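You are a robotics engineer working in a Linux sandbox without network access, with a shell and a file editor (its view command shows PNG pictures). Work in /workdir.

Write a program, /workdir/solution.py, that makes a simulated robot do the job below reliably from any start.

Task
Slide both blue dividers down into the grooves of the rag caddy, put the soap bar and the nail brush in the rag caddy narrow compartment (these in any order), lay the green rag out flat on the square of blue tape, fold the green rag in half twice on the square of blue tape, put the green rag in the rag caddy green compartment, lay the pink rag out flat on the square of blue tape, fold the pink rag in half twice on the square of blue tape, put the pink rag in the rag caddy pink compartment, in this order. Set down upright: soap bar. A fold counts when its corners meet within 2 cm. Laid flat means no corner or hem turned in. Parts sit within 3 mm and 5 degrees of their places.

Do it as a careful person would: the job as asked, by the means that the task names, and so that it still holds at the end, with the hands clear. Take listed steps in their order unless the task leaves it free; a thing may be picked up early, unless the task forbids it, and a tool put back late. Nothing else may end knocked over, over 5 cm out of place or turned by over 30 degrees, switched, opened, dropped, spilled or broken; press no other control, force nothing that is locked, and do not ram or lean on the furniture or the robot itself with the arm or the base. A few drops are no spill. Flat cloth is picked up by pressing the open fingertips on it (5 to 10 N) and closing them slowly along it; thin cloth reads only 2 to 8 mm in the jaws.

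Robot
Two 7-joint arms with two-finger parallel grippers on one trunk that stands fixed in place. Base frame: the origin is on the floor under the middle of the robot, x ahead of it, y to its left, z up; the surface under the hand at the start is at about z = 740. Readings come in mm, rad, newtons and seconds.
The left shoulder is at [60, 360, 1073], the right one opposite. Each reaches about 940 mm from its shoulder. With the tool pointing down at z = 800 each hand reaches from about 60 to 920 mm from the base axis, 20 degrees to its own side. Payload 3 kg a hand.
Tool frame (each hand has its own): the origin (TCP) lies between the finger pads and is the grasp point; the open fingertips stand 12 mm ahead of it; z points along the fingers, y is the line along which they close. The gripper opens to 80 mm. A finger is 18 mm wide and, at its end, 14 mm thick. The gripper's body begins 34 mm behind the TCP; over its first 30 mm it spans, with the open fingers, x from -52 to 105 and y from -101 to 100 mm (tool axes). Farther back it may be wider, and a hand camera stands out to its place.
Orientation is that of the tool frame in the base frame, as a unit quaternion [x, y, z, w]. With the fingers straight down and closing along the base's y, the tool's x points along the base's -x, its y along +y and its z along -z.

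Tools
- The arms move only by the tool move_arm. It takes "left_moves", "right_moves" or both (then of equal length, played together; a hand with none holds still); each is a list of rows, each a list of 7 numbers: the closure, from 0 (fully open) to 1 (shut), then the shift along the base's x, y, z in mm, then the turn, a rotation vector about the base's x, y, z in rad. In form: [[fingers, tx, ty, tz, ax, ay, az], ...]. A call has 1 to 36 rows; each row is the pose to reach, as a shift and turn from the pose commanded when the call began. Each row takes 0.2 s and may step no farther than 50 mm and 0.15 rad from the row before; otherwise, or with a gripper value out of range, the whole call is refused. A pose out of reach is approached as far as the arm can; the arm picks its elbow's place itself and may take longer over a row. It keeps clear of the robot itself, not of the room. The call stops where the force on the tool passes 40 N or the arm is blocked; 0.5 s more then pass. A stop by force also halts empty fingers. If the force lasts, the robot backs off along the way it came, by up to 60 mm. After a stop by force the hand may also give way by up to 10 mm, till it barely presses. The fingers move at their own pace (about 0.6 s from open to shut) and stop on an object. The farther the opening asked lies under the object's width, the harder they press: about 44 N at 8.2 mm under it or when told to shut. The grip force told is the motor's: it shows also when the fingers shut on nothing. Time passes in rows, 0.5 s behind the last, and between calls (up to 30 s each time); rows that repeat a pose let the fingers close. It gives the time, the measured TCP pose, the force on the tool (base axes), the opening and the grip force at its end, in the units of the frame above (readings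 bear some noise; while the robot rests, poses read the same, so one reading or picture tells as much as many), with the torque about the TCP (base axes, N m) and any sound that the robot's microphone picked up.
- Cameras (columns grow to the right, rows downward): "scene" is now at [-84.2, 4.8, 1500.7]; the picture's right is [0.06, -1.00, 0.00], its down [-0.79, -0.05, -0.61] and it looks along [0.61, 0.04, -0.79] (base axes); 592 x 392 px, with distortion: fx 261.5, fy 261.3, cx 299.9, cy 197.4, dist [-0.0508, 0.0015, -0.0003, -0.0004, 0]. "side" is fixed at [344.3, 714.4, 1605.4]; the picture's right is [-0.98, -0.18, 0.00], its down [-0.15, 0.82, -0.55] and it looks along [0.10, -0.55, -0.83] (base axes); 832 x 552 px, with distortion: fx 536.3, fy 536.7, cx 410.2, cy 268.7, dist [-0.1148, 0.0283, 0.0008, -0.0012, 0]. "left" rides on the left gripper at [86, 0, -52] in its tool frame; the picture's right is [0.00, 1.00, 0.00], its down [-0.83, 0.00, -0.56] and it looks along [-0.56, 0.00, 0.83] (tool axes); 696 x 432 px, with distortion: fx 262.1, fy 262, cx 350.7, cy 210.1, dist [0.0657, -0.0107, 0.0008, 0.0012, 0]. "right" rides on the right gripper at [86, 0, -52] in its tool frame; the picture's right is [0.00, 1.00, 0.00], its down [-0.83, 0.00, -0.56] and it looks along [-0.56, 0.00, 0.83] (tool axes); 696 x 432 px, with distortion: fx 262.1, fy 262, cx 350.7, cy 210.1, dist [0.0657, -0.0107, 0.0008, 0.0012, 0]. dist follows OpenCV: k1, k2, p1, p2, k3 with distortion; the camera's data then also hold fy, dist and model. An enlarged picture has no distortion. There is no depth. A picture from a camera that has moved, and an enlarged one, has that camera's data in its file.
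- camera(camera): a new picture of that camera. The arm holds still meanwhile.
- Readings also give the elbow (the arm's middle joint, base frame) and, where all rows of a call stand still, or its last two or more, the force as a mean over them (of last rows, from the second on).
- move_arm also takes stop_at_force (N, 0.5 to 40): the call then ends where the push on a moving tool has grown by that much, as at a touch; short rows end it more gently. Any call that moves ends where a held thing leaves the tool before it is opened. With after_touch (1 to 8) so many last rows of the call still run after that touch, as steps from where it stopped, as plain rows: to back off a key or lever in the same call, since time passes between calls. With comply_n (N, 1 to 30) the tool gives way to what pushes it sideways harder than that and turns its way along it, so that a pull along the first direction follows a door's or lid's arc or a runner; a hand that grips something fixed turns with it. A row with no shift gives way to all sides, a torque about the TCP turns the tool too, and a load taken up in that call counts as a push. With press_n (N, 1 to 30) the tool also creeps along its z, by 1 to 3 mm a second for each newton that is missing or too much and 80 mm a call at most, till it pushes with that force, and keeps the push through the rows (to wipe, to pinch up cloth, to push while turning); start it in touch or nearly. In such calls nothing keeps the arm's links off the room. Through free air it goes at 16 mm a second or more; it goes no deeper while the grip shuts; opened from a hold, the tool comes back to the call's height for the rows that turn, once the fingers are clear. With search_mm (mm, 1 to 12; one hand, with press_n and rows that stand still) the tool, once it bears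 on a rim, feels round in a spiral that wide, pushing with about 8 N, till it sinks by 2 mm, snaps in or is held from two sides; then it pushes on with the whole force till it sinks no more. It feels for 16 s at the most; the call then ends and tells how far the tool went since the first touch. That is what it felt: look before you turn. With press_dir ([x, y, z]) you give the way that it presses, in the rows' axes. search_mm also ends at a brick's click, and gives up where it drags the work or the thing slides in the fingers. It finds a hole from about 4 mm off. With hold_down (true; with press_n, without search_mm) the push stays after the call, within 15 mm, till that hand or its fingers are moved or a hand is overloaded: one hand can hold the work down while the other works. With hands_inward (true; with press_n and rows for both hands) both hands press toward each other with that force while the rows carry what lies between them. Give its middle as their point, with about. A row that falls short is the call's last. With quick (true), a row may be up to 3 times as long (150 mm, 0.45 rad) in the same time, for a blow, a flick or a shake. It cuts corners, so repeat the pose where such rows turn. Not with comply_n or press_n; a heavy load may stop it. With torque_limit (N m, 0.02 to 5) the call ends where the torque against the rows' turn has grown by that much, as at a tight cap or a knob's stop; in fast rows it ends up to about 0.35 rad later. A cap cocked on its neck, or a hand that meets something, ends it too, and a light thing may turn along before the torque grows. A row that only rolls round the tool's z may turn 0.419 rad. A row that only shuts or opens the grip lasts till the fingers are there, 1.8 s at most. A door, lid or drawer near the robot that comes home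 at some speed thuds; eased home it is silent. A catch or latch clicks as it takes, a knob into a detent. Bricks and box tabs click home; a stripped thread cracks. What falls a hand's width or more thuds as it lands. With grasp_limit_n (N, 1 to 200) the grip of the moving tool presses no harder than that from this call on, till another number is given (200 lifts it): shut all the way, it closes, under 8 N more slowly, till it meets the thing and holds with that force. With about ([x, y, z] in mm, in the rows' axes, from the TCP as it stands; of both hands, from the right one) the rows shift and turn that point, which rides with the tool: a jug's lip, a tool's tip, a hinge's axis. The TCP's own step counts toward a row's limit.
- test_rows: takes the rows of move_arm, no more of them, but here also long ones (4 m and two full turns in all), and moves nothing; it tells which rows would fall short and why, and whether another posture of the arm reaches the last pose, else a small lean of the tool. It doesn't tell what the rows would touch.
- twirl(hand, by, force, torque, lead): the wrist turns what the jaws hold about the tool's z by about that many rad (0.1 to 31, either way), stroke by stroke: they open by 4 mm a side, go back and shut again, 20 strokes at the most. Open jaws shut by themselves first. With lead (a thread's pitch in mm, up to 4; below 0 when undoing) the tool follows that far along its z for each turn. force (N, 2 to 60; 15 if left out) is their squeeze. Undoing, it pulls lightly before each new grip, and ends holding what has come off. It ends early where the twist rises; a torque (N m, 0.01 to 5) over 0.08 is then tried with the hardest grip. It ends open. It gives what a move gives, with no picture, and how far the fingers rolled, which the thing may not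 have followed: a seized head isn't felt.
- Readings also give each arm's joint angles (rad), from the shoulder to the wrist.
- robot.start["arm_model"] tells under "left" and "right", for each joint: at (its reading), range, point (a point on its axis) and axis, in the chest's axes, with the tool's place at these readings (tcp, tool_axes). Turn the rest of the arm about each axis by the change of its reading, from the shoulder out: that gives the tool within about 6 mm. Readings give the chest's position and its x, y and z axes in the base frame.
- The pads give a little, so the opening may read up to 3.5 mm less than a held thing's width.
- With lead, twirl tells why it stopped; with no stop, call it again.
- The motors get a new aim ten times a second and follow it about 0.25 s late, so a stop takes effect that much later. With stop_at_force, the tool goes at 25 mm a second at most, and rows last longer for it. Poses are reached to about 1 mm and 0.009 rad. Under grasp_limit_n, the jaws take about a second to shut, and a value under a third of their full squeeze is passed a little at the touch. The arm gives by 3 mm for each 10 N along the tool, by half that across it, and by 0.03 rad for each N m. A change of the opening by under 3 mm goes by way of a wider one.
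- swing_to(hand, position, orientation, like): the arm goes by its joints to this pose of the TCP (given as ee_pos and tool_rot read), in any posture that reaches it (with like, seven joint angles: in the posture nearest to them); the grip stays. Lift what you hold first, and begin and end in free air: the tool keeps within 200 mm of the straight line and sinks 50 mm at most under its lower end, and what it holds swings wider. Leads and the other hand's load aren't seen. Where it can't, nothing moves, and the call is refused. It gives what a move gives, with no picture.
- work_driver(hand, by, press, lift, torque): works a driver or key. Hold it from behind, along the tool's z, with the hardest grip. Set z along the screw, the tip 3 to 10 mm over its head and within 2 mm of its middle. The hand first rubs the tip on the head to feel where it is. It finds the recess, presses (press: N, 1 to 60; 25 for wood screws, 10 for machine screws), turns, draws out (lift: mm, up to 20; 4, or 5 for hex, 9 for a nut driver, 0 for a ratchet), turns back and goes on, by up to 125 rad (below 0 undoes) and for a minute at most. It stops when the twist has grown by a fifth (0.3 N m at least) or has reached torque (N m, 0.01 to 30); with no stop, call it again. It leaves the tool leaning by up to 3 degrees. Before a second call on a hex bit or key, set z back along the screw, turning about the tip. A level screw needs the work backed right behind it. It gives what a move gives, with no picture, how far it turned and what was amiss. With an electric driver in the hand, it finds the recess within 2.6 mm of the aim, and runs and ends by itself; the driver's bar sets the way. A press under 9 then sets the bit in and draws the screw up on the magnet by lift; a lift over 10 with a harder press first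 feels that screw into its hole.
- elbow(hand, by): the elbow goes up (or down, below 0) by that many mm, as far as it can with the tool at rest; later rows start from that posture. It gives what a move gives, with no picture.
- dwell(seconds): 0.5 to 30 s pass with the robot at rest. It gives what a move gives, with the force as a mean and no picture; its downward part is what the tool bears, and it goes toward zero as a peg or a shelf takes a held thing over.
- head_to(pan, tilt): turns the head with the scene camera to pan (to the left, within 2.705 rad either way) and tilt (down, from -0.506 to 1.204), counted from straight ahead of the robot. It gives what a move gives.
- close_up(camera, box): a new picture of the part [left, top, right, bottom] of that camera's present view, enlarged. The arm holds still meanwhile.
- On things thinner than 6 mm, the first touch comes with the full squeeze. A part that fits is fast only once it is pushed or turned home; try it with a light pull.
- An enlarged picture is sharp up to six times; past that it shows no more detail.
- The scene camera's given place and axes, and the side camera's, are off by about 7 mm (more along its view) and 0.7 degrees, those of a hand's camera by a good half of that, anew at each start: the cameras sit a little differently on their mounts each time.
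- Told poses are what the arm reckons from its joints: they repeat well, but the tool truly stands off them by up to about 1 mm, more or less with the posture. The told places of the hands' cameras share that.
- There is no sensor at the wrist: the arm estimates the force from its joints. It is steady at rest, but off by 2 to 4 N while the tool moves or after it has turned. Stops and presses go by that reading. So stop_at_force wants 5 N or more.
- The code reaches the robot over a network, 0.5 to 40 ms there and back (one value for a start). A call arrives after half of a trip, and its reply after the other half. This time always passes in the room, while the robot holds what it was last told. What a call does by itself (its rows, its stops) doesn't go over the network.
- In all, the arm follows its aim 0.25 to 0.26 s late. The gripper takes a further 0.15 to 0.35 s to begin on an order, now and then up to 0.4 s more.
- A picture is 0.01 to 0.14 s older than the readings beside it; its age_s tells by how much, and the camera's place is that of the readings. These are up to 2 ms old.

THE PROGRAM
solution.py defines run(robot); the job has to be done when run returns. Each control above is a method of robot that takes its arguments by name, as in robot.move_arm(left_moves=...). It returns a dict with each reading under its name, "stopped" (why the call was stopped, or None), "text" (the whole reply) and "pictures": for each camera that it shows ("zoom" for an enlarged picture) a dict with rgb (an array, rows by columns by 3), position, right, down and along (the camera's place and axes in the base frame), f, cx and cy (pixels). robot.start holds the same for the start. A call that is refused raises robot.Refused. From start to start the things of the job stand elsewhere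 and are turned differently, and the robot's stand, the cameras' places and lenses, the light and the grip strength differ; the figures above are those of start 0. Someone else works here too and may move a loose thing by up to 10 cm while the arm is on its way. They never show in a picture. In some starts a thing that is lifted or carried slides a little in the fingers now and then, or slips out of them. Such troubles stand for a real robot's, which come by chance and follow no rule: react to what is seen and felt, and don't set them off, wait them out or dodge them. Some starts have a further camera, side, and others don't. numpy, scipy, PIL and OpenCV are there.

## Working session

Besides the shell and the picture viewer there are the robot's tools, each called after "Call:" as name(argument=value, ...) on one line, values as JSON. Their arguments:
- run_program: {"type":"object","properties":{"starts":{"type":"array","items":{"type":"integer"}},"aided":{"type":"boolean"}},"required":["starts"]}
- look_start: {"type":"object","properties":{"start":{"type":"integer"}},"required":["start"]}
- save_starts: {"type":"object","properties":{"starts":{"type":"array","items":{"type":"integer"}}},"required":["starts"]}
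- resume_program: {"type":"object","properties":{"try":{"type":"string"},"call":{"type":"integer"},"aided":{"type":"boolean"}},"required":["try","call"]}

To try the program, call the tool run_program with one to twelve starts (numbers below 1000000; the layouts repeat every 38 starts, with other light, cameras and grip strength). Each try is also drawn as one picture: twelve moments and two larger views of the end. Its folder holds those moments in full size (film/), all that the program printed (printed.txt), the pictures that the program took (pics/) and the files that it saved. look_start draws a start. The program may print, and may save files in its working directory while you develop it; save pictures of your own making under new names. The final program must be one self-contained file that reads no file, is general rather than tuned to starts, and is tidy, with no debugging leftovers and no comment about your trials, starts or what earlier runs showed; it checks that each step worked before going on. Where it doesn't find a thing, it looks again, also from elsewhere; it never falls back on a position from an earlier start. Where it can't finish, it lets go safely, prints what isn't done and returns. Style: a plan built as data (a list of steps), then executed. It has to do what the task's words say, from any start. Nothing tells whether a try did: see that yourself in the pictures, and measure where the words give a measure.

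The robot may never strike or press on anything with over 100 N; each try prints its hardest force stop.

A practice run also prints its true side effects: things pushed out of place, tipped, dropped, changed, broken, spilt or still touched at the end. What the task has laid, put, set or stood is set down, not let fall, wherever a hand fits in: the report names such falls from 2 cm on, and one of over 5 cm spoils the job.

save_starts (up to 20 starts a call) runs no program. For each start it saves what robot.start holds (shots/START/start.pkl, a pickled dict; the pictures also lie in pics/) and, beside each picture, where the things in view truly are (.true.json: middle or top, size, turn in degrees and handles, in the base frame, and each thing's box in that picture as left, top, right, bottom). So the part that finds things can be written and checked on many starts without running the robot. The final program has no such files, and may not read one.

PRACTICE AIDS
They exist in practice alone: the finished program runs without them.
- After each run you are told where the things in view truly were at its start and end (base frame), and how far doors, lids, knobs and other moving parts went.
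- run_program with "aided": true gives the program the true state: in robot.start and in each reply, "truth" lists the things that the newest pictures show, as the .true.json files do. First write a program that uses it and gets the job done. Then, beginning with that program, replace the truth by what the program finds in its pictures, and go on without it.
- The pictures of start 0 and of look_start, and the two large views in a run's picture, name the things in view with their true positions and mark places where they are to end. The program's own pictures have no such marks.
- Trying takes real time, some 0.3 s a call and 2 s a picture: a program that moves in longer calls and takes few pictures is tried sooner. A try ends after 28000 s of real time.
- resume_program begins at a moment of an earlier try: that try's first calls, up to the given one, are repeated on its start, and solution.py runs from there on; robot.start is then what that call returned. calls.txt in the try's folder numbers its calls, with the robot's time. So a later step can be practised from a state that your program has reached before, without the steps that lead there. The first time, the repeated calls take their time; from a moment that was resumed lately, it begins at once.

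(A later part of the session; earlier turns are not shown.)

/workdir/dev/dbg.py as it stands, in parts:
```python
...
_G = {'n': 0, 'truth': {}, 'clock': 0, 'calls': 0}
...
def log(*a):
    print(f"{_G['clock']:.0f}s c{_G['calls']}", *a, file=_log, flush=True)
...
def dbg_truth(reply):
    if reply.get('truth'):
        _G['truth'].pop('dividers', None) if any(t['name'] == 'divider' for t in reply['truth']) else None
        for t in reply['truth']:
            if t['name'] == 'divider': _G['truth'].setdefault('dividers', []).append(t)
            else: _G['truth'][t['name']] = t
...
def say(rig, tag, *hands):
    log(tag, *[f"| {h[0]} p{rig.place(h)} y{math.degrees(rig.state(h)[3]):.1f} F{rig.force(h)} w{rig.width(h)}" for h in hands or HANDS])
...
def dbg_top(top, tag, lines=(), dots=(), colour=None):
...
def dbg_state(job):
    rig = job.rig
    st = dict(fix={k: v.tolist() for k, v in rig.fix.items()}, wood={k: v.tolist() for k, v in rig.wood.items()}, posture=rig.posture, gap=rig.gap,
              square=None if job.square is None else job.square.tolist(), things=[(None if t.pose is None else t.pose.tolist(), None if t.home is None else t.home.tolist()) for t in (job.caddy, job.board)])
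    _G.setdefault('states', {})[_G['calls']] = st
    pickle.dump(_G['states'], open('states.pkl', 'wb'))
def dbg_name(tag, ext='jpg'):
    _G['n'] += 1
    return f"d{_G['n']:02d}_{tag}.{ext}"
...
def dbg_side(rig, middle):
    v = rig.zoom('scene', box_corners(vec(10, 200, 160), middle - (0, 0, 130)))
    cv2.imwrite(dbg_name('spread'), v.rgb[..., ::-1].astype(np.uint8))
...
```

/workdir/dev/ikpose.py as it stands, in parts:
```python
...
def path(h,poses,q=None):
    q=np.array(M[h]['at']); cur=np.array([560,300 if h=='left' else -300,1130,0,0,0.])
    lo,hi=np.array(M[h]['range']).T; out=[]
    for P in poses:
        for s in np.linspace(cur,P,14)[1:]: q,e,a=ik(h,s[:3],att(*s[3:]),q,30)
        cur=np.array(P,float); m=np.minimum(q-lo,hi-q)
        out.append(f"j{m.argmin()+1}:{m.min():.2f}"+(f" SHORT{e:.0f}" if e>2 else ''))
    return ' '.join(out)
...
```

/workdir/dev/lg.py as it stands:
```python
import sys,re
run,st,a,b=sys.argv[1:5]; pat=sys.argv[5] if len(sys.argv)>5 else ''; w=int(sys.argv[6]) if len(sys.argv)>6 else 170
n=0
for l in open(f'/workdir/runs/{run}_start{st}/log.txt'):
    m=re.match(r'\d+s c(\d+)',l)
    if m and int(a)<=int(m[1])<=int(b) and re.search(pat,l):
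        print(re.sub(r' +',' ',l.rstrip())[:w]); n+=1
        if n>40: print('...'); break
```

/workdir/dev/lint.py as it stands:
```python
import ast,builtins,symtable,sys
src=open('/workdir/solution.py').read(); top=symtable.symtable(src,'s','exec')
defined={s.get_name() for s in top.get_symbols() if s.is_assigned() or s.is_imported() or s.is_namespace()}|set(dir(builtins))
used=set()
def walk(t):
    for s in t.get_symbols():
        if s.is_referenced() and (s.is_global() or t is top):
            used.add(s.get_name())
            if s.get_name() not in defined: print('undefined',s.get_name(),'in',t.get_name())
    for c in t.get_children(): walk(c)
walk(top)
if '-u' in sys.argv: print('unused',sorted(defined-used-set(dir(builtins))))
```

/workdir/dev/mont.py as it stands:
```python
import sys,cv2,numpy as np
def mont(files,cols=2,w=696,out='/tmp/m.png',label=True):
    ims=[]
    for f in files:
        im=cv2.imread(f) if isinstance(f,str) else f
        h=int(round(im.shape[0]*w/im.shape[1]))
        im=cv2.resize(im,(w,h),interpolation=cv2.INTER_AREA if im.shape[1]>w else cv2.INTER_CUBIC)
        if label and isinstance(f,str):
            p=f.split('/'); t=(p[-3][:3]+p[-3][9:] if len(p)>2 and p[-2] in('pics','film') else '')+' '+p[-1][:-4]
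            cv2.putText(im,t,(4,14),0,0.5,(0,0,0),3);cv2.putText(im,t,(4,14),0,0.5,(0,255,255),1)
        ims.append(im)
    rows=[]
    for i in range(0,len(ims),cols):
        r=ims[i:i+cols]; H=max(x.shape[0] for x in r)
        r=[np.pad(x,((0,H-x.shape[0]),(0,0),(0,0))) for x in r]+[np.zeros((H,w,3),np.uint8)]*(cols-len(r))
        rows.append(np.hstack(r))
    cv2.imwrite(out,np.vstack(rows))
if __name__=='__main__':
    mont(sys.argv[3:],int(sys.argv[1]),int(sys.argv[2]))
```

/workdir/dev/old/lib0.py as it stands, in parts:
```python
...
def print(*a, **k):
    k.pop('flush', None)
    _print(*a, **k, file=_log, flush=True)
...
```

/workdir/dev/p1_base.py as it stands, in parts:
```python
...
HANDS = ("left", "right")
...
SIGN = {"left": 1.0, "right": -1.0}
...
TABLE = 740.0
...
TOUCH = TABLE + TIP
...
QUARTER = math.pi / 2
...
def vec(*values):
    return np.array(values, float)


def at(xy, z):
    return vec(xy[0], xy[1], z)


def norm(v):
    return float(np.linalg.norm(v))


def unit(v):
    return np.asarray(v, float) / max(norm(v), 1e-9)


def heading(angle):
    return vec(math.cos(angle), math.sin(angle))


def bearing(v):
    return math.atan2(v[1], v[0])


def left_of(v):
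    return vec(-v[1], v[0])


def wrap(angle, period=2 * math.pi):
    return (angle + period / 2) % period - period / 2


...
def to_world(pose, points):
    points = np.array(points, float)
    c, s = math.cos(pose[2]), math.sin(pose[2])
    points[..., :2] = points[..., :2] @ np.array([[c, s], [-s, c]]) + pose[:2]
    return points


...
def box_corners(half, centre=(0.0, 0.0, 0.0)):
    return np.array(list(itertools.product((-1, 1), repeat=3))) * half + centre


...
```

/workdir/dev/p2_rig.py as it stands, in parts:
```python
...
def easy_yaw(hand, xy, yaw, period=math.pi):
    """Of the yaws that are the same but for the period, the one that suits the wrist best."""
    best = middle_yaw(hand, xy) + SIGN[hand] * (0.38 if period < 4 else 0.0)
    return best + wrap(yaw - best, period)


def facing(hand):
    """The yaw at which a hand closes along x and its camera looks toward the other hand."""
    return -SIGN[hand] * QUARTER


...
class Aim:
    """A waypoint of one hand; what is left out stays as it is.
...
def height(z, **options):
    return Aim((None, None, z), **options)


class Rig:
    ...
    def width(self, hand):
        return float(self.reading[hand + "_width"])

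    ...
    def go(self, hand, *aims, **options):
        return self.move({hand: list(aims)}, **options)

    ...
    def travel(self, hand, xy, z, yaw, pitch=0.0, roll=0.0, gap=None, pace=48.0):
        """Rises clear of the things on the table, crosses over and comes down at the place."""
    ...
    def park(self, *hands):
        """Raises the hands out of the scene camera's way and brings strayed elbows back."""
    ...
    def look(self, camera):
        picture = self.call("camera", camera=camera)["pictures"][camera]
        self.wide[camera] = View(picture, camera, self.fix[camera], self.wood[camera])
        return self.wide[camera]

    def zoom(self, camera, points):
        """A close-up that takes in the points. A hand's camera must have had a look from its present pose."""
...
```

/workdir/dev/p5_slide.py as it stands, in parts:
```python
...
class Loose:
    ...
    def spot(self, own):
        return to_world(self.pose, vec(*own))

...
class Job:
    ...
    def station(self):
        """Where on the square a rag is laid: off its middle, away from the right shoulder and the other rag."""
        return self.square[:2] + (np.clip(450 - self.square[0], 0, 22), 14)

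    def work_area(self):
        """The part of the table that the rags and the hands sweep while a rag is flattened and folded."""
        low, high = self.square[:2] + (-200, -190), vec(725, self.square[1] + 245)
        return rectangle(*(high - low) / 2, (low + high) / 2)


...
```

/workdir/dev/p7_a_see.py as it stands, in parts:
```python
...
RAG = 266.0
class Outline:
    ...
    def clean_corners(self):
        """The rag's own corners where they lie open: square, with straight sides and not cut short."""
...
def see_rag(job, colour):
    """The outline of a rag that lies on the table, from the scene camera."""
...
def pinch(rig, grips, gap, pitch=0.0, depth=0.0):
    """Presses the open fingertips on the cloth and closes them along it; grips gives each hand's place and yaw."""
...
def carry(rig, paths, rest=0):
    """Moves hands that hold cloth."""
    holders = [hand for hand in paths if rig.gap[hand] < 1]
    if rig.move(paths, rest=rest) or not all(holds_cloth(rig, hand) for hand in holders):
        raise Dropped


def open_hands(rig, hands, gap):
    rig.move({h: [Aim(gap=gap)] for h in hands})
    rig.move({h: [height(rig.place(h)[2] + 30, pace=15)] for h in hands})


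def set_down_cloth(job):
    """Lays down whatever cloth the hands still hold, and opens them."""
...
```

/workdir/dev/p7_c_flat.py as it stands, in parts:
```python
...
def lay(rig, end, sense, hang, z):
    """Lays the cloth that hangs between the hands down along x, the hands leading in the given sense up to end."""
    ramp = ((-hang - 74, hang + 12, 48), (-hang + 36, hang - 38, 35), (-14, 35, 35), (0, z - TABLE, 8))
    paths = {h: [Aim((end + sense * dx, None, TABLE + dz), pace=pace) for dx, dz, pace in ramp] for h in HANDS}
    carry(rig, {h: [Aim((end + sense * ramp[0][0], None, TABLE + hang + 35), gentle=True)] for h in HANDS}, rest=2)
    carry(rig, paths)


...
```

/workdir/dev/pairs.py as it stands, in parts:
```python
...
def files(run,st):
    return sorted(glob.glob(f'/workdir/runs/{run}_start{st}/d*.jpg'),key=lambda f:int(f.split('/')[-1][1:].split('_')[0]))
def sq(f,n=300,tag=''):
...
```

View /tmp/m.png

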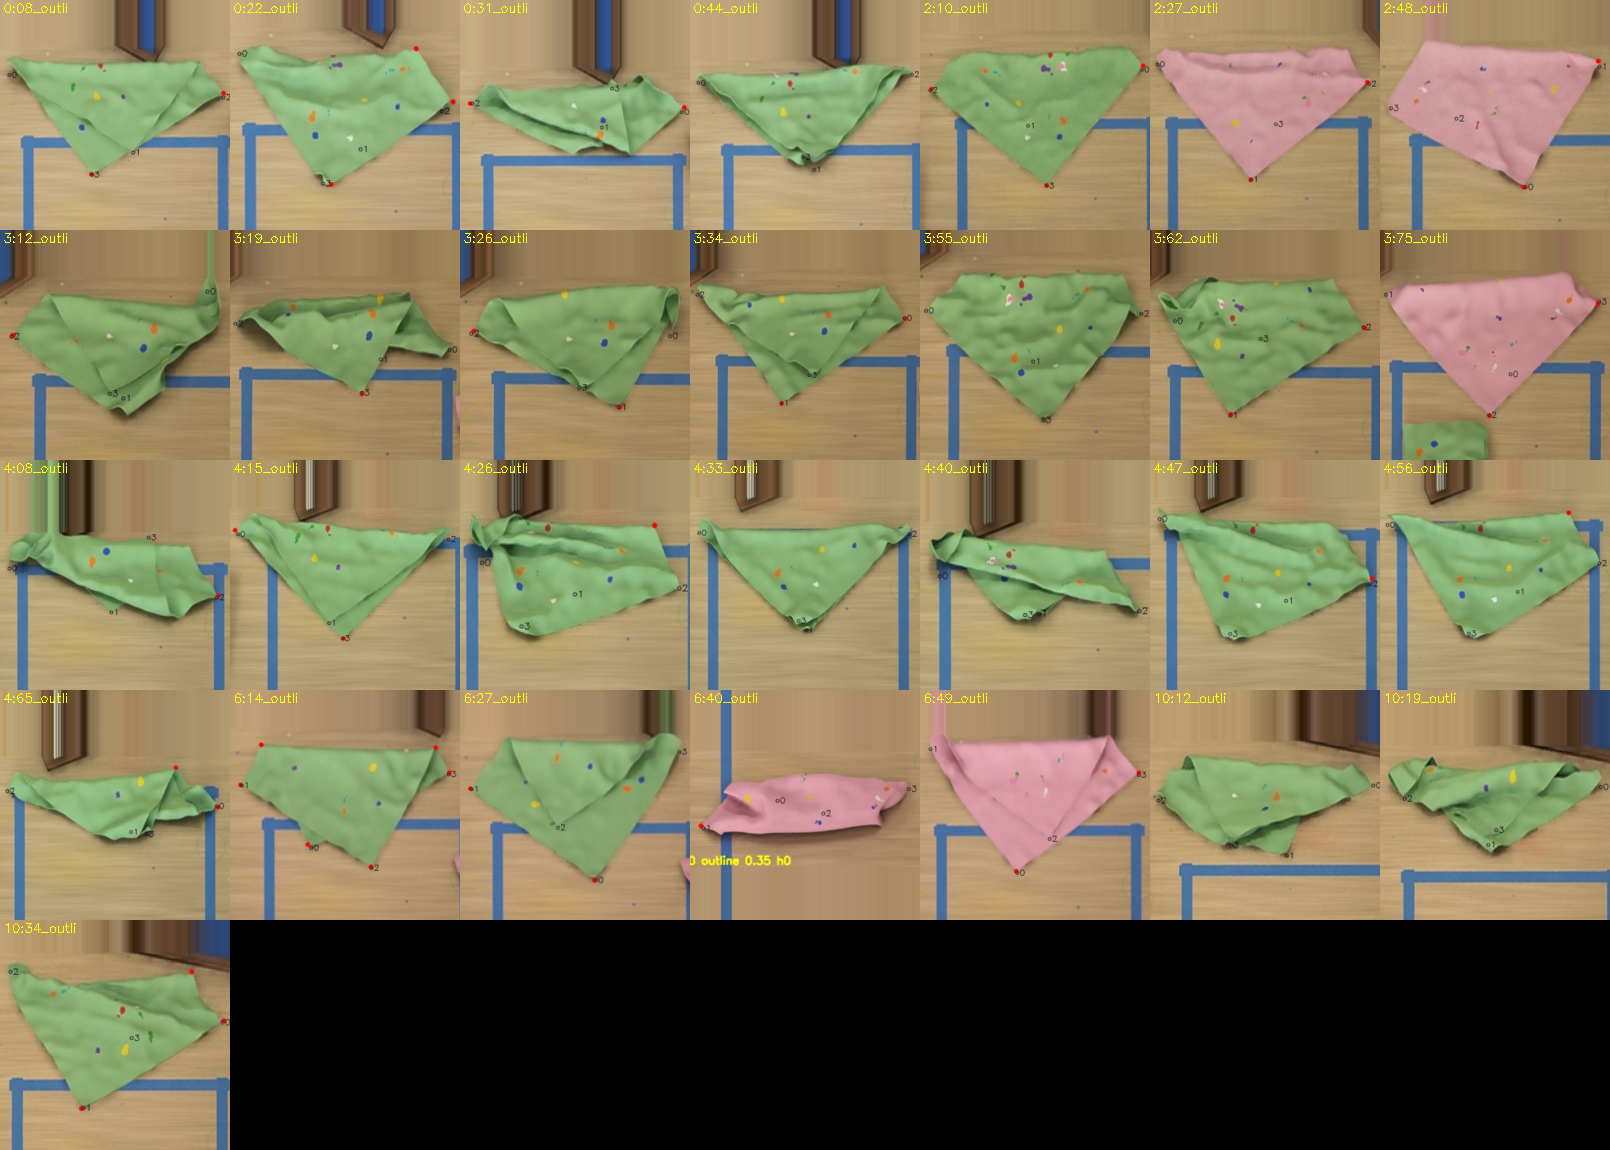

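```bash
cd /workdir; for s in 2 3 6; do python3 dev/lg.py 036 $s 0 999 'FOLD|strip|pack|STOWED' 190; done; python3 - <<'E'
import sys,pickle
sys.path.insert(0,'/workdir/dev')
from pairs import *
ims=[]
for st in (2,3,6):
    for f in files('036',st):
        if 'strip' in f or 'pack' in f: ims.append(cv2.resize(cv2.imread(f),(300,300)) if 'pack' in f else sq(f,300,f'{st}:'))
for st in (2,6):
    for f in sorted(glob.glob(f'/workdir/runs/036_start{st}/k*stowed.pkl')):
        im=pickle.load(open(f,'rb'))[0]['rgb'][...,::-1]; ims.append(cv2.resize(im[:,132:-132],(300,300)))
mont(ims,5,300,label=False)
E
```

```text
341s c170 FOLD1 miss [ 5. -1. 8.] [ 6. -0. 2.] corners [[-10, -131, 1], [-5, -132, 9], [-7, 133, 6], [-1, 132, 8]] top 759.0
341s c170 strip slant 0.007 x [-127.8 0.1] y 263.0 area 0.489
376s c182 FOLD2 green spread 14.2 [[-9, 12, 1], [-16, 7, 1], [-12, 3, 2], [-8, 3, 12]] top 761.0 open 0.26
376s c182 pack 79.8 136.5 area 0.144
384s c187 pack pinched | l p[472.2 5. 756.1] y-0.2 F[0.5 2.1 9.6] w2.1
399s c192 STOWED green spread 252.8 [[-98, 36, 1], [-6, -82, 8], [-55, -30, 10], [-82, 159, 11]] top 802.0 open 0.37
668s c363 FOLD1 miss [ 6. 5.1 11. ] [4. 0. 3.] corners [[-11, -133, 1], [-5, -128, 12], [-12, 134, 1], [-8, 134, 4]] top 760.0
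668s c363 strip slant -0.009 x [-129.7 0.1] y 263.2 area 0.489
704s c375 FOLD2 green spread 30.3 [[-27, 5, 1], [-29, -3, 4], [-40, -4, 5], [-14, 10, 12]] top 762.0 open 0.27
704s c375 pack 89.6 142.1 area 0.156
714s c380 pack pinched | l p[470.6 52.2 755.7] y0.2 F[ 1.3 -4.4 5.2] w0.0
1169s c632 FOLD1 miss [7. 4. 0.] [ 4. -1. 1.] corners [[-10, -133, 1], [-3, -129, 1], [-8, 135, 1], [-4, 134, 2]] top 759.0
1169s c632 strip slant 0.001 x [-127.2 -0.2] y 263.0 area 0.484
1206s c644 FOLD2 green spread 14.2 [[1, 12, 1], [-3, 7, 1], [-7, 5, 2], [-8, 1, 2]] top 769.0 open 0.26
1206s c644 pack 78.4 140.0 area 0.15
1216s c649 pack pinched | l p[470.5 58.3 755.5] y0.1 F[ 2.3 -2.9 7.3] w0.0
566s c342 FOLD1 miss [5. 3.1 0. ] [7. 1.1 0. ] corners [[-9, -135, 1], [-4, -132, 1], [-11, 133, 1], [-4, 134, 1]] top 753.0
566s c342 strip slant -0.011 x [-129.2 -0.1] y 263.0 area 0.492
600s c354 FOLD2 green spread 34.7 [[-22, -3, 1], [-8, 18, 2], [-6, 11, 2], [2, 22, 3]] top 758.0 open 0.27
600s c354 pack 68.6 146.4 area 0.13
609s c359 pack pinched | l p[474. 59.7 755. ] y-0.0 F[ 0.5 -2.4 5. ] w2.2
621s c364 STOWED green spread 132.7 [[155, -19, 1], [49, 58, 9], [48, 59, 10], [145, 34, 15]] top 799.0 open 0.31
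1073s c596 FOLD1 miss [7. 0.9 5. ] [7. 1.9 1. ] corners [[-11, -134, 1], [-4, -133, 6], [-10, 133, 2], [-3, 135, 3]] top 754.0
1073s c596 strip slant 0.011 x [-129.3 -0.1] y 263.7 area 0.495
1112s c608 FOLD2 pink spread 12.1 [[-5, 12, 1], [-7, 5, 3], [-15, 6, 4], [-4, 2, 7]] top 766.0 open 0.27
1112s c608 pack 69.3 138.6 area 0.128
1122s c613 pack pinched | l p[477.3 56.7 756.4] y0.1 F[ 1. -1.4 4.2] w2.2
1134s c618 STOWED pink spread 80.2 [[127, 17, 1], [133, 50, 6], [55, 48, 7], [55, 34, 10]] top 789.0 open 0.28
```

View /tmp/m.png

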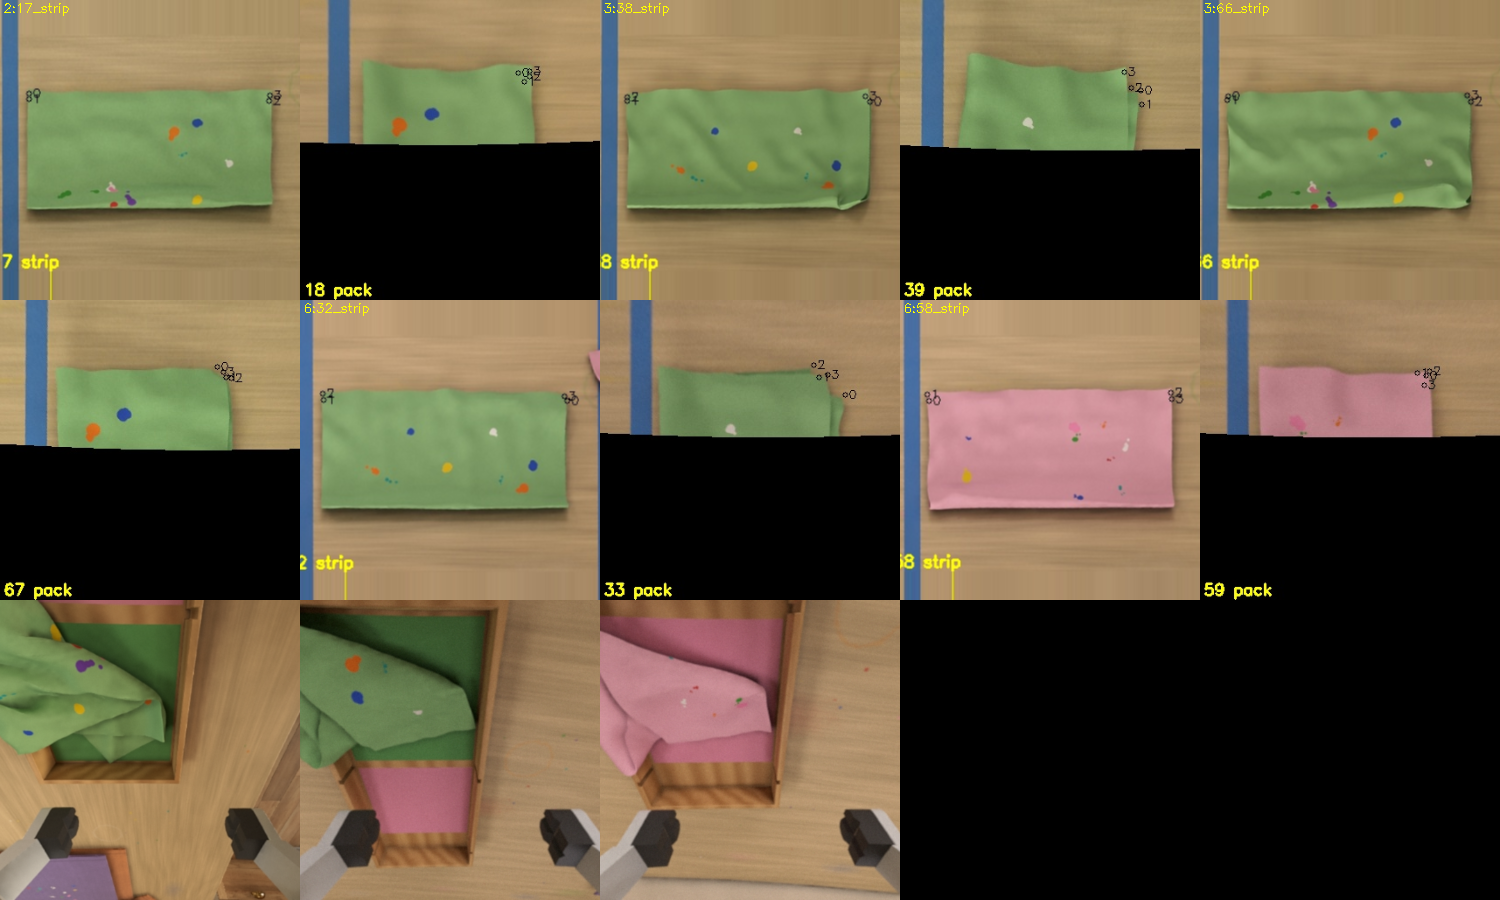

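```bash
cd /workdir; python3 dev/lg.py 036 2 160 182 'pressed|pinched|corner err' 150; for a in "3 363 375" "3 632 644" "6 342 354" "6 596 608"; do python3 dev/lg.py 036 $a 'pressed|pinched' 150; done; python3 dev/lg.py 036 3 351 360 'corner err';  grep -h -i "pinched" runs/024*/log.txt runs/022*/log.txt runs/023*/log.txt | cut -c1-120; head -c 300 runs/024*/solution.py >/dev/null; grep -h "^GAP\|^CLEAR\|^ZP\|^PRE\|^TILT\|^ROLL" runs/024*/solution.py
```

```text
318s c160 corner err scene [-0.3 -0.2] [-2.3 -1.4]
318s c160 corner err scene [-0.7 0.4] [0.6 0.8]
318s c161 corner err scene [-0.6 -0.4] [0.9 0.4]
318s c161 corner err scene [ 3.9 -0.2] [3.7 2.8]
322s c163 pressed | l p[441. -9.9 754. ] y-89.2 F[-0.6 2.2 9.4] w30.0 | r p[ 442.6 -236.2 754.1] y91.0 F[3.3 0.1 3.5] w30.0
327s c164 pinched | l p[440.8 -9.7 754. ] y-89.2 F[ 1.8 -0.4 8. ] w2.9 | r p[ 443.1 -235.7 754. ] y90.8 F[ 0.7 -0.9 7.5] w2.9
352s c172 pressed | l p[ 399.1 -128.2 756.9] y0.5 F[-0.8 2.8 10.1] w55.9 | r p[ 487.4 -125.8 757.1] y180.7 F[-3.1 -2.3 13.1] w55.9
354s c173 pinched | l p[ 399.1 -128.5 756.9] y0.4 F[ 1.5 -0.4 10.3] w3.6 | r p[ 487.6 -125.1 757.2] y180.9 F[ 0.8 -1.1 10.5] w4.4
676s c365 pressed | l p[400.2 -78.2 756.9] y-0.5 F[2.2 1.1 8. ] w55.8 | r p[488.9 -77.2 757.6] y179.5 F[-2.5 -5.4 11.7] w55.8
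682s c366 pinched | l p[400.8 -78.6 756.9] y-0.5 F[ 4.2 -2.4 8.3] w4.2 | r p[489. -77. 757.6] y179.6 F[-1.2 -3.1 10.7] w10.1
1178s c634 pressed | l p[397.9 -78.4 756.6] y-0.2 F[1.7 0.4 7.8] w55.8 | r p[487.2 -77.8 757.3] y180.0 F[-0.5 -5.4 10.2] w54.9
1184s c635 pinched | l p[398.5 -79.1 757. ] y0.0 F[ 2. -1.4 8.5] w4.6 | r p[487. -76.8 757.3] y180.1 F[ 0.4 -4.1 9.8] w7.8
574s c344 pressed | l p[400.6 -76.7 756.7] y-0.7 F[-0.5 1.5 8.9] w55.7 | r p[489.2 -76.3 756.5] y179.5 F[-3.7 2.8 12.2] w56.1
576s c345 pinched | l p[401. -77.4 756.4] y-0.5 F[ 0.5 -0.6 8.4] w3.7 | r p[489.7 -75.7 756.9] y179.9 F[-4.8 5. 11.9] w9.2
1083s c598 pressed | l p[400.7 -77. 756.5] y0.5 F[0.4 2.6 8.2] w55.7 | r p[489.9 -74.6 756.6] y180.5 F[-5.8 2.5 13.8] w55.9
1089s c599 pinched | l p[401.4 -77.3 756.6] y0.5 F[ 3. -0.2 7.9] w4.0 | r p[489.7 -74.4 756.6] y180.7 F[-5. 3.9 12.9] w4.4
646s c353 corner err scene [ 1. -0.7] [ 0.7 -1. ]
646s c353 corner err scene [-1.5 0. ] [0.2 0.5]
646s c354 corner err scene [ 0.3 -0.9] [-0.2 -0.3]
646s c354 corner err scene [ 3.7 -2.4] [ 2.1 -2.8]
[190s c8 r14] pinched | l p[489.9  80.3 758.3] y-0.0 F[ 2.   3.6 14. ] w6.1 g28.8 e[ 339  437 1224]
[190s c9 r15] pinched miss 15.7 [[-3, -12, 2], [0, 0, 0], [5, -10, 11], [0, -10, 4]]
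[194s c8 r79] pinched | l p[489.6  66.8 755.7] y-0.1 F[2.5 0.4 6.7] w6.1 g8.0 e[ 346  429 1212]
[194s c9 r80] pinched miss 17.5 [[-4, -12, 1], [0, 0, 0], [4, -13, 11], [0, -14, 4]]
[193s c8 r22] pinched | l p[489.   64.8 755.5] y-0.4 F[ 2.2  1.2 10.8] w3.5 g29.4 e[ 345  435 1213]
[193s c9 r23] pinched miss 19.9 [[-4, -12, 2], [0, 0, 0], [7, 2, 11], [1, -5, 4]]
GAP, ROLL, TILT, ZP, CLEAR = 40, 0.0, -0.06, 753, 16
```

```bash
cd /workdir/dev
cat > mkres.py <<'E'
import sys,pickle,re
states={}
for a in sys.argv[1:]:
    run,st,call=a.split(':')[:3]; d=f'/workdir/runs/{run}_start{st}'
    S=pickle.load(open(d+'/states.pkl','rb')); ks=[k for k in S if k<=int(call)]; s=S[max(ks)] if ks and 'local' not in S else S[max(S)]
    t=[float(l.split()[1]) for l in open(d+'/calls.txt') if l.split()[0]==call][0]
    states[t]=(a,s)
print('_STATES =',repr(states).replace('np.float64','float'))
print('''
def run(robot):
    dbg_truth(robot.start)
    job = Job(robot); rig = job.rig
    tag, st = _STATES[min(_STATES, key=lambda t: abs(t - robot.start['clock']))]
    rig.fix = {k: np.array(v) for k, v in st['fix'].items()}; rig.wood = {k: np.array(v) for k, v in st['wood'].items()}
    rig.posture = st['posture']; job.square = np.array(st['square'])
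    rig.gap = {h: (0.0 if rig.reading[h + '_grip_force'] > 5 else rig.width(h)) for h in HANDS}
    for t, (p, h) in zip((job.caddy, job.board), st['things']):
        t.pose, t.home = (None if v is None else np.array(v) for v in (p, h))
    rig.look('scene'); dbg_state(job); _G['states']['local'] = 1 if 0 else None; del _G['states']['local']
    try: exp(job, tag)
    except Exception:
        import traceback; log(traceback.format_exc()); print('CRASH')
    log('done')
''')
E
cat > res.sh <<'E'
#!/bin/bash
cd /workdir/dev; e=$1; shift; python3 mkres.py "$@" > /tmp/res_run.py; python3 build.py p1_base.py dbg.py p2_rig.py p3_fit.py p4_cal.py p5_slide.py p6_parts.py $(ls p7_*.py p8_*.py 2>/dev/null) xlib.py $e /tmp/res_run.py; python3 lint.py
E
chmod +x res.sh; cat build.py
cat > xlib.py <<'E'


def peek(job, colour, tag):
    job.rags[colour] = job.work_area()
    o = see_rag(job, colour); t = _G['truth'][colour + ' rag']; c = np.array(t['own_corners'])
    log('PEEK', tag, f'area {o.area / RAG ** 2:.3f} c{len(o.clean_corners())}', 'sides', np.round(np.linalg.norm(c - np.roll(c, -1, 0), axis=1)).astype(int).tolist(), 'z', (c[:, 2] - 740).astype(int).tolist(), 'top', t['top_z'], 'open', t['lies_open'], c[:, :2].astype(int).tolist())
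    dbg_top(o.top, 'outline ' + tag, [], [p for _, p in o.clean_corners()], colour)
    return o, c[:, :2]


def snap(job, hand, xy, yaw, tag, z=45, pitch=0.0):
    rig = job.rig
    rig.travel(hand, xy + 22 * heading(yaw), TABLE + z, yaw, pitch, gap=80)
    rig.look(hand)
    v = rig.zoom(hand, box_corners(vec(25, 25, 5), at(xy, TABLE + 3)))
    im = np.ascontiguousarray(v.rgb[:, 132:-132, ::-1].astype(np.uint8)); cv2.putText(im, tag, (4, 420), 0, 0.8, (0, 255, 255), 2)
    cv2.imwrite(dbg_name('snap'), im)
E
cat > x1.py <<'E'


def drag(rig, hand, a, b, z, yaw=None):
    yaw = easy_yaw(hand, a, bearing(b - a)) if yaw is None else yaw
    rig.travel(hand, a, TOUCH + 25, yaw, gap=0)
    rig.go(hand, height(z, pace=6), rest=1); say(rig, 'down', hand)
    rig.go(hand, Aim(at(b, z), pace=4), rest=1); say(rig, 'dragged', hand)
    rig.go(hand, height(TOUCH + 40, pace=15))


def relay_by(job, ends, inward, kind, d, gap, colour):
    rig = job.rig
    along = unit(ends['left'] - ends['right']); grips = {}
    for h in HANDS:
        if kind == 'beak':
            way = unit(inward - SIGN[h] * along); grips[h] = (ends[h] + d * way, bearing(way))
        else:
            grips[h] = (ends[h] + 10 * inward - SIGN[h] * d * along, bearing(inward))
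    roll = {h: 0.0 for h in HANDS}
    pinch(rig, grips, gap)
    left, right = (grips[hand][0] for hand in HANDS)
    half, slant = norm(left - right) / 2, wrap(bearing(left - right) - QUARTER)
    x, y = job.station()
    start, goal = np.r_[(left + right) / 2, slant], vec(x + 130, y, 0)
    shares = ((0.0, 50, 20), (0.25, 150, 35), (0.5, 240, 40), (0.75, 295, 40), (1.0, 305, 40))
    poses = [(start + share * (goal - start), dz, pace) for share, dz, pace in shares]
    carry(rig, {h: [Aim(at(to_world(p, vec(0, SIGN[h] * half)), TABLE + dz), grips[h][1] + p[2] - slant, pace=pace) for p, dz, pace in poses] for h in HANDS}, rest=3)
    dbg_side(rig, at(goal, TABLE + 305))
    lay(rig, x - RAG / 2 + 18, -1, RAG - 10, TOUCH)
    dbg_side(rig, vec(x - 60, y, TABLE + 130))
    open_hands(rig, HANDS, gap + 4)


def near_hem(c):
    near = c[np.argsort(c[:, 0])[:2]]; near = near[np.argsort(-near[:, 1])]
    return dict(zip(HANDS, near)), left_of(unit(near[1] - near[0]))


def exp(job, tag):
    rig = job.rig
    if tag.startswith('036:0'):
        o, c = peek(job, 'green', 'start'); mid = c.mean(0); way = unit(mid - c[3]); tip = o.edge[np.argmin((o.edge - mid) @ way)]
        yaw = easy_yaw('left', tip, bearing(way), 2 * math.pi)
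        snap(job, 'left', tip, yaw, 'before')
        drag(rig, 'left', tip + 8 * way, tip + 43 * way, TOUCH)
        o, c = peek(job, 'green', 'inward'); tip = o.edge[np.argmin((o.edge - mid) @ way)]
        snap(job, 'left', tip, yaw, 'inward')
        rig.travel('right', c[1] + 30 * unit(mid - c[1]), TOUCH + 25, 0.7, gap=0); rig.go('right', height(TOUCH - 1, pace=6), rest=1)
        drag(rig, 'left', tip + 45 * way, tip - 35 * way, TOUCH + 1); rig.go('right', height(TOUCH + 40))
        o, c = peek(job, 'green', 'outward'); tip = o.edge[np.argmin((o.edge - mid) @ way)]
        snap(job, 'left', tip, yaw, 'outward'); rig.park()
        ends = {'left': c[np.argmax(c @ (-1, 1))], 'right': c[np.argmax(c @ (1, -1))]}; way = unit(ends['left'] - ends['right'])
        grips = {h: (ends[h] - SIGN[h] * 28 * way, easy_yaw(h, ends[h], bearing(-SIGN[h] * way), 2 * math.pi)) for h in HANDS}
        pinch(rig, grips, 30); half = norm(grips['left'][0] - grips['right'][0]) / 2
        carry(rig, {h: [height(TABLE + 60, pace=25), height(TABLE + 230), Aim((500, mid[1] + SIGN[h] * half, TABLE + 240), facing(h), gentle=True)] for h in HANDS})
        lay(rig, 620, 1, 188, TABLE + 20); open_hands(rig, HANDS, 36)
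        o, c = peek(job, 'green', 'triangle')
        for z in (TOUCH + 3.5, TOUCH + 1.5):
            apex = o.edge[np.argmin(o.edge[:, 0])]
            drag(rig, 'left', apex + (35, 0), apex + (85, 0), z)
            o, c = peek(job, 'green', f'slide{z}')
    else:
        o, c = peek(job, 'green', 'start')
        for kind, d, gap in (('beak', 30, 30), ('beak', 23, 24), ('beak', 23, 36), ('along', 24, 24), ('beak', 30, 30)):
            try: relay_by(job, *near_hem(c), kind, d, gap, 'green')
            except Dropped: log('DROPPED'); set_down_cloth(job)
            o, c = peek(job, 'green', f'{kind}{d}/{gap}')
E
./res.sh x1.py 036:0:132 036:2:158
```

```text
import sys,re
final='--final' in sys.argv
files=[a for a in sys.argv[1:] if not a.startswith('--')]
s=''.join(open('/workdir/dev/'+f).read() for f in files)
if final: s=''.join(l for l in s.splitlines(True) if not l.rstrip().endswith('#D'))
open('/workdir/solution.py','w').write(s)
compile(s,'solution.py','exec')
print(len(s.splitlines()),'lines')
Traceback (most recent call last):
  File "/workdir/dev/build.py", line 4, in <module>
    s=''.join(open('/workdir/dev/'+f).read() for f in files)
  File "/workdir/dev/build.py", line 4, in <genexpr>
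    s=''.join(open('/workdir/dev/'+f).read() for f in files)
              ~~~~^^^^^^^^^^^^^^^^^^^
FileNotFoundError: [Errno 2] No such file or directory: '/workdir/dev//tmp/res_run.py'
```

```bash
cd /workdir/dev; sed -i 's#/tmp/res_run.py#res_run.py#g' res.sh; ./res.sh x1.py 036:0:132 036:2:158
```

```text
2081 lines
```

Call:
resume_program(try="036_start0", call=132, aided=true)

```text
start 0: the program ran to its end; ended at 360 s after 49 calls; force stops 4, the hardest at 40 N; side effects: none; picture: runs/037_start0/film.png
truly, at the start (base frame, mm): rag caddy middle [506.0, 347.0, 760.0], turned 117.0 degrees; divider middle [553.0, 33.0, 769.0], turned 16.0 degrees; divider middle [541.0, 76.0, 769.0], turned 16.0 degrees; soap bar middle [676.0, 90.0, 764.0], turned 106.0 degrees; rag caddy narrow compartment top [351.0, 269.0, 746.0], turned 117.0 degrees; nail brush middle [737.0, 107.0, 764.0], turned 106.0 degrees; green rag middle [355.0, -306.0, 757.0], its own corners [[285.0, -381.0, 741.0], [346.0, -305.0, 741.0], [380.0, -184.0, 741.0], [313.0, -342.0, 742.0]], 26% lying open; square of blue tape top [440.0, -40.0, 740.0], turned -90.0 degrees; rag caddy green compartment top [604.0, 395.0, 746.0], turned 117.0 degrees; pink rag middle [601.0, -301.0, 761.0], its own corners [[634.0, -337.0, 746.0], [663.0, -238.0, 766.0], [635.0, -250.0, 762.0], [533.0, -394.0, 741.0]], 29% lying open; rag caddy pink compartment top [449.0, 318.0, 746.0], turned 117.0 degrees; divider board middle [610.0, 72.0, 750.0], turned 16.0 degrees
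truly, at the end (base frame, mm): rag caddy middle [586.0, 388.0, 760.0], turned 116.0 degrees; divider middle [834.0, -35.0, 769.0], turned 60.0 degrees; divider middle [796.0, -13.0, 769.0], turned 60.0 degrees; soap bar middle [882.0, 92.0, 764.0], turned 150.0 degrees; rag caddy narrow compartment top [431.0, 311.0, 746.0], turned 116.0 degrees; nail brush middle [914.0, 147.0, 764.0], turned 150.0 degrees; green rag middle [589.0, -33.0, 745.0], its own corners [[649.0, -219.0, 746.0], [507.0, -25.0, 743.0], [633.0, 155.0, 749.0], [497.0, -31.0, 751.0]], 46% lying open; square of blue tape top [440.0, -40.0, 740.0], turned -90.0 degrees; rag caddy green compartment top [684.0, 436.0, 746.0], turned 116.0 degrees; pink rag middle [601.0, -301.0, 761.0], its own corners [[634.0, -337.0, 746.0], [663.0, -238.0, 766.0], [635.0, -250.0, 762.0], [533.0, -394.0, 741.0]], 29% lying open; rag caddy pink compartment top [529.0, 359.0, 746.0], turned 116.0 degrees
```

Call:
resume_program(try="036_start2", call=158, aided=true)

```text
start 2: the program ran to its end; ended at 438 s after 58 calls; force stops 5, the hardest at 58 N; side effects: none; picture: runs/038_start2/film.png
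truly, at the start (base frame, mm): rag caddy middle [420.0, 228.0, 760.0], turned 179.0 degrees; divider middle [660.0, -221.0, 769.0], turned 40.0 degrees; divider middle [631.0, -188.0, 769.0], turned 40.0 degrees; soap bar middle [747.0, -119.0, 764.0], turned 130.0 degrees; rag caddy narrow compartment top [417.0, 54.0, 746.0], turned 179.0 degrees; nail brush middle [796.0, -77.0, 764.0], turned 130.0 degrees; green rag middle [353.0, -435.0, 758.0], its own corners [[291.0, -530.0, 741.0], [336.0, -447.0, 741.0], [355.0, -308.0, 741.0], [341.0, -489.0, 771.0]], 27% lying open; square of blue tape top [440.0, -140.0, 740.0], turned -90.0 degrees; rag caddy green compartment top [422.0, 337.0, 746.0], turned 179.0 degrees; pink rag middle [575.0, -434.0, 759.0], its own corners [[623.0, -445.0, 741.0], [584.0, -342.0, 750.0], [528.0, -341.0, 741.0], [549.0, -554.0, 741.0]], 34% lying open; rag caddy pink compartment top [419.0, 163.0, 746.0], turned 179.0 degrees; divider board middle [695.0, -163.0, 750.0], turned 40.0 degrees
truly, at the end (base frame, mm): rag caddy middle [459.0, 327.0, 760.0], turned 179.0 degrees; divider middle [799.0, -360.0, 769.0], turned 41.0 degrees; divider middle [771.0, -327.0, 769.0], turned 41.0 degrees; soap bar middle [887.0, -258.0, 764.0], turned 131.0 degrees; rag caddy narrow compartment top [457.0, 154.0, 746.0], turned 179.0 degrees; nail brush middle [935.0, -216.0, 764.0], turned 131.0 degrees; green rag middle [433.0, -107.0, 742.0], its own corners [[546.0, 38.0, 742.0], [308.0, -2.0, 741.0], [314.0, -246.0, 746.0], [572.0, -224.0, 749.0]], 96% lying open; square of blue tape top [440.0, -140.0, 740.0], turned -90.0 degrees; rag caddy green compartment top [460.0, 436.0, 746.0], turned 179.0 degrees; pink rag middle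 [575.0, -434.0, 759.0], its own corners [[623.0, -445.0, 741.0], [584.0, -342.0, 750.0], [528.0, -341.0, 741.0], [549.0, -554.0, 741.0]], 34% lying open; rag caddy pink compartment top [458.0, 263.0, 746.0], turned 179.0 degrees
```

```bash
cd /workdir; ls -d runs/03[7-9]*; for d in runs/03[78]*; do stat -c '%y %n' $d/solution.py $d/log.txt; grep -E 'PEEK|STOP|DROP|Error|down|dragged' $d/log.txt | sed 's/  */ /g' | cut -c1-200; done
```

```text
runs/037_start0
runs/038_start2
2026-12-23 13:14:54.247984603 +0000 runs/037_start0/solution.py
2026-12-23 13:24:45.348933874 +0000 runs/037_start0/log.txt
0s c2 PEEK start area 0.973 c3 sides [257, 261, 252, 261] z [1, 1, 1, 1] top 750.0 open 0.97 [[568, -166], [311, -154], [317, 107], [569, 95]]
264s c7 down | l p[563.5 90.3 753.8] y-135.7 F[ 3. -4.1 7.7] w0.0
267s c8 dragged | l p[539.6 67.1 753.8] y-135.6 F[ 4.7 -1.9 8.8] w0.0
273s c11 PEEK inward area 0.961 c3 sides [257, 261, 244, 257] z [1, 1, 1, 1] top 757.0 open 0.95 [[568, -166], [311, -154], [317, 107], [560, 91]]
284s c16 STOP in row 6 (right hand): the force on the tool passed its limit at 40
285s c17 STOP in row 1 (right hand): the force on the tool passed its limit at 40
287s c18 down | l p[543. 73.9 753.9] y-135.7 F[ 3. -3.3 4.8] w0.0
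291s c19 dragged | l p[583.1 112.1 753.6] y-136.0 F[ 0. -5.8 7.3] w0.0
298s c23 PEEK outward area 0.919 c3 sides [257, 258, 254, 253] z [1, 1, 1, 1] top 748.0 open 0.93 [[567, -148], [310, -156], [326, 102], [580, 105]]
331s c37 PEEK triangle area 0.492 c1 sides [263, 262, 248, 248] z [13, 1, 14, 4] top 761.0 open 0.48 [[624, -211], [436, -28], [631, 147], [456, -29]]
337s c39 down | l p[472.8 -27.8 755.5] y-0.5 F[ 1.7 -2. 2.2] w0.0
340s c40 dragged | l p[522.8 -26.7 755.8] y-0.5 F[-0.9 -1.5 0.9] w0.0
345s c43 PEEK slide755.5 area 0.481 c0 sides [243, 239, 249, 248] z [12, 3, 12, 9] top 761.0 open 0.48 [[622, -214], [469, -25], [632, 150], [458, -28]]
351s c45 down | l p[490.6 -34.3 754.8] y-0.0 F[1.3 0. 2.9] w0.0
355s c46 dragged | l p[539.2 -36.8 754.5] y-0.0 F[-1.3 -2.1 4.8] w0.0
360s c49 PEEK slide753.5 area 0.450 c0 sides [240, 220, 230, 242] z [6, 3, 9, 11] top 766.0 open 0.46 [[649, -219], [507, -25], [633, 155], [497, -31]]
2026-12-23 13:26:15.445495691 +0000 runs/038_start2/solution.py
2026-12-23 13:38:03.942138854 +0000 runs/038_start2/log.txt
0s c2 PEEK start area 0.999 c4 sides [267, 265, 264, 265] z [2, 1, 1, 6] top 746.0 open 1.0 [[574, 9], [307, 9], [309, -256], [573, -256]]
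321s c5 STOP in row 1 (right hand): the force on the tool passed its limit at 40
324s c6 DROPPED
330s c10 PEEK beak30/30 area 0.974 c4 sides [263, 260, 264, 266] z [2, 1, 3, 6] top 748.0 open 0.96 [[566, 12], [303, 5], [306, -255], [570, -254]]
340s c13 STOP in row 1 (right hand): the force on the tool passed its limit at 40
363s c23 PEEK beak23/24 area 0.942 c2 sides [248, 239, 249, 264] z [2, 1, 7, 2] top 752.0 open 0.95 [[572, 15], [326, -13], [316, -252], [565, -249]]
390s c35 PEEK beak23/36 area 0.942 c3 sides [239, 240, 260, 263] z [2, 1, 6, 10] top 752.0 open 0.94 [[553, 39], [317, -1], [317, -241], [576, -223]]
396s c37 STOP in row 3 (right hand): the force on the tool passed its limit at 58
400s c40 STOP in row 5 (right hand): the force on the tool passed its limit at 46
404s c42 DROPPED
410s c46 PEEK along24/24 area 0.958 c3 sides [247, 237, 261, 262] z [2, 1, 6, 10] top 751.0 open 0.97 [[556, 34], [312, -2], [309, -239], [570, -228]]
438s c58 PEEK beak30/30 area 0.952 c3 sides [241, 244, 259, 263] z [2, 1, 6, 9] top 753.0 open 0.96 [[546, 38], [308, -2], [314, -246], [572, -224]]
```

```bash
cd /workdir; python3 - <<'E'
import sys
sys.path.insert(0,'/workdir/dev')
from pairs import *
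ims=[]
for f in files('037',0): ims.append(cv2.resize(cv2.imread(f),(270,270)) if 'snap' in f else sq(f,270,'A'))
for f in files('038',2): ims.append(sq(f,270,'B'))
mont(ims,6,270,label=False)
E
```

```text
(no output)
```

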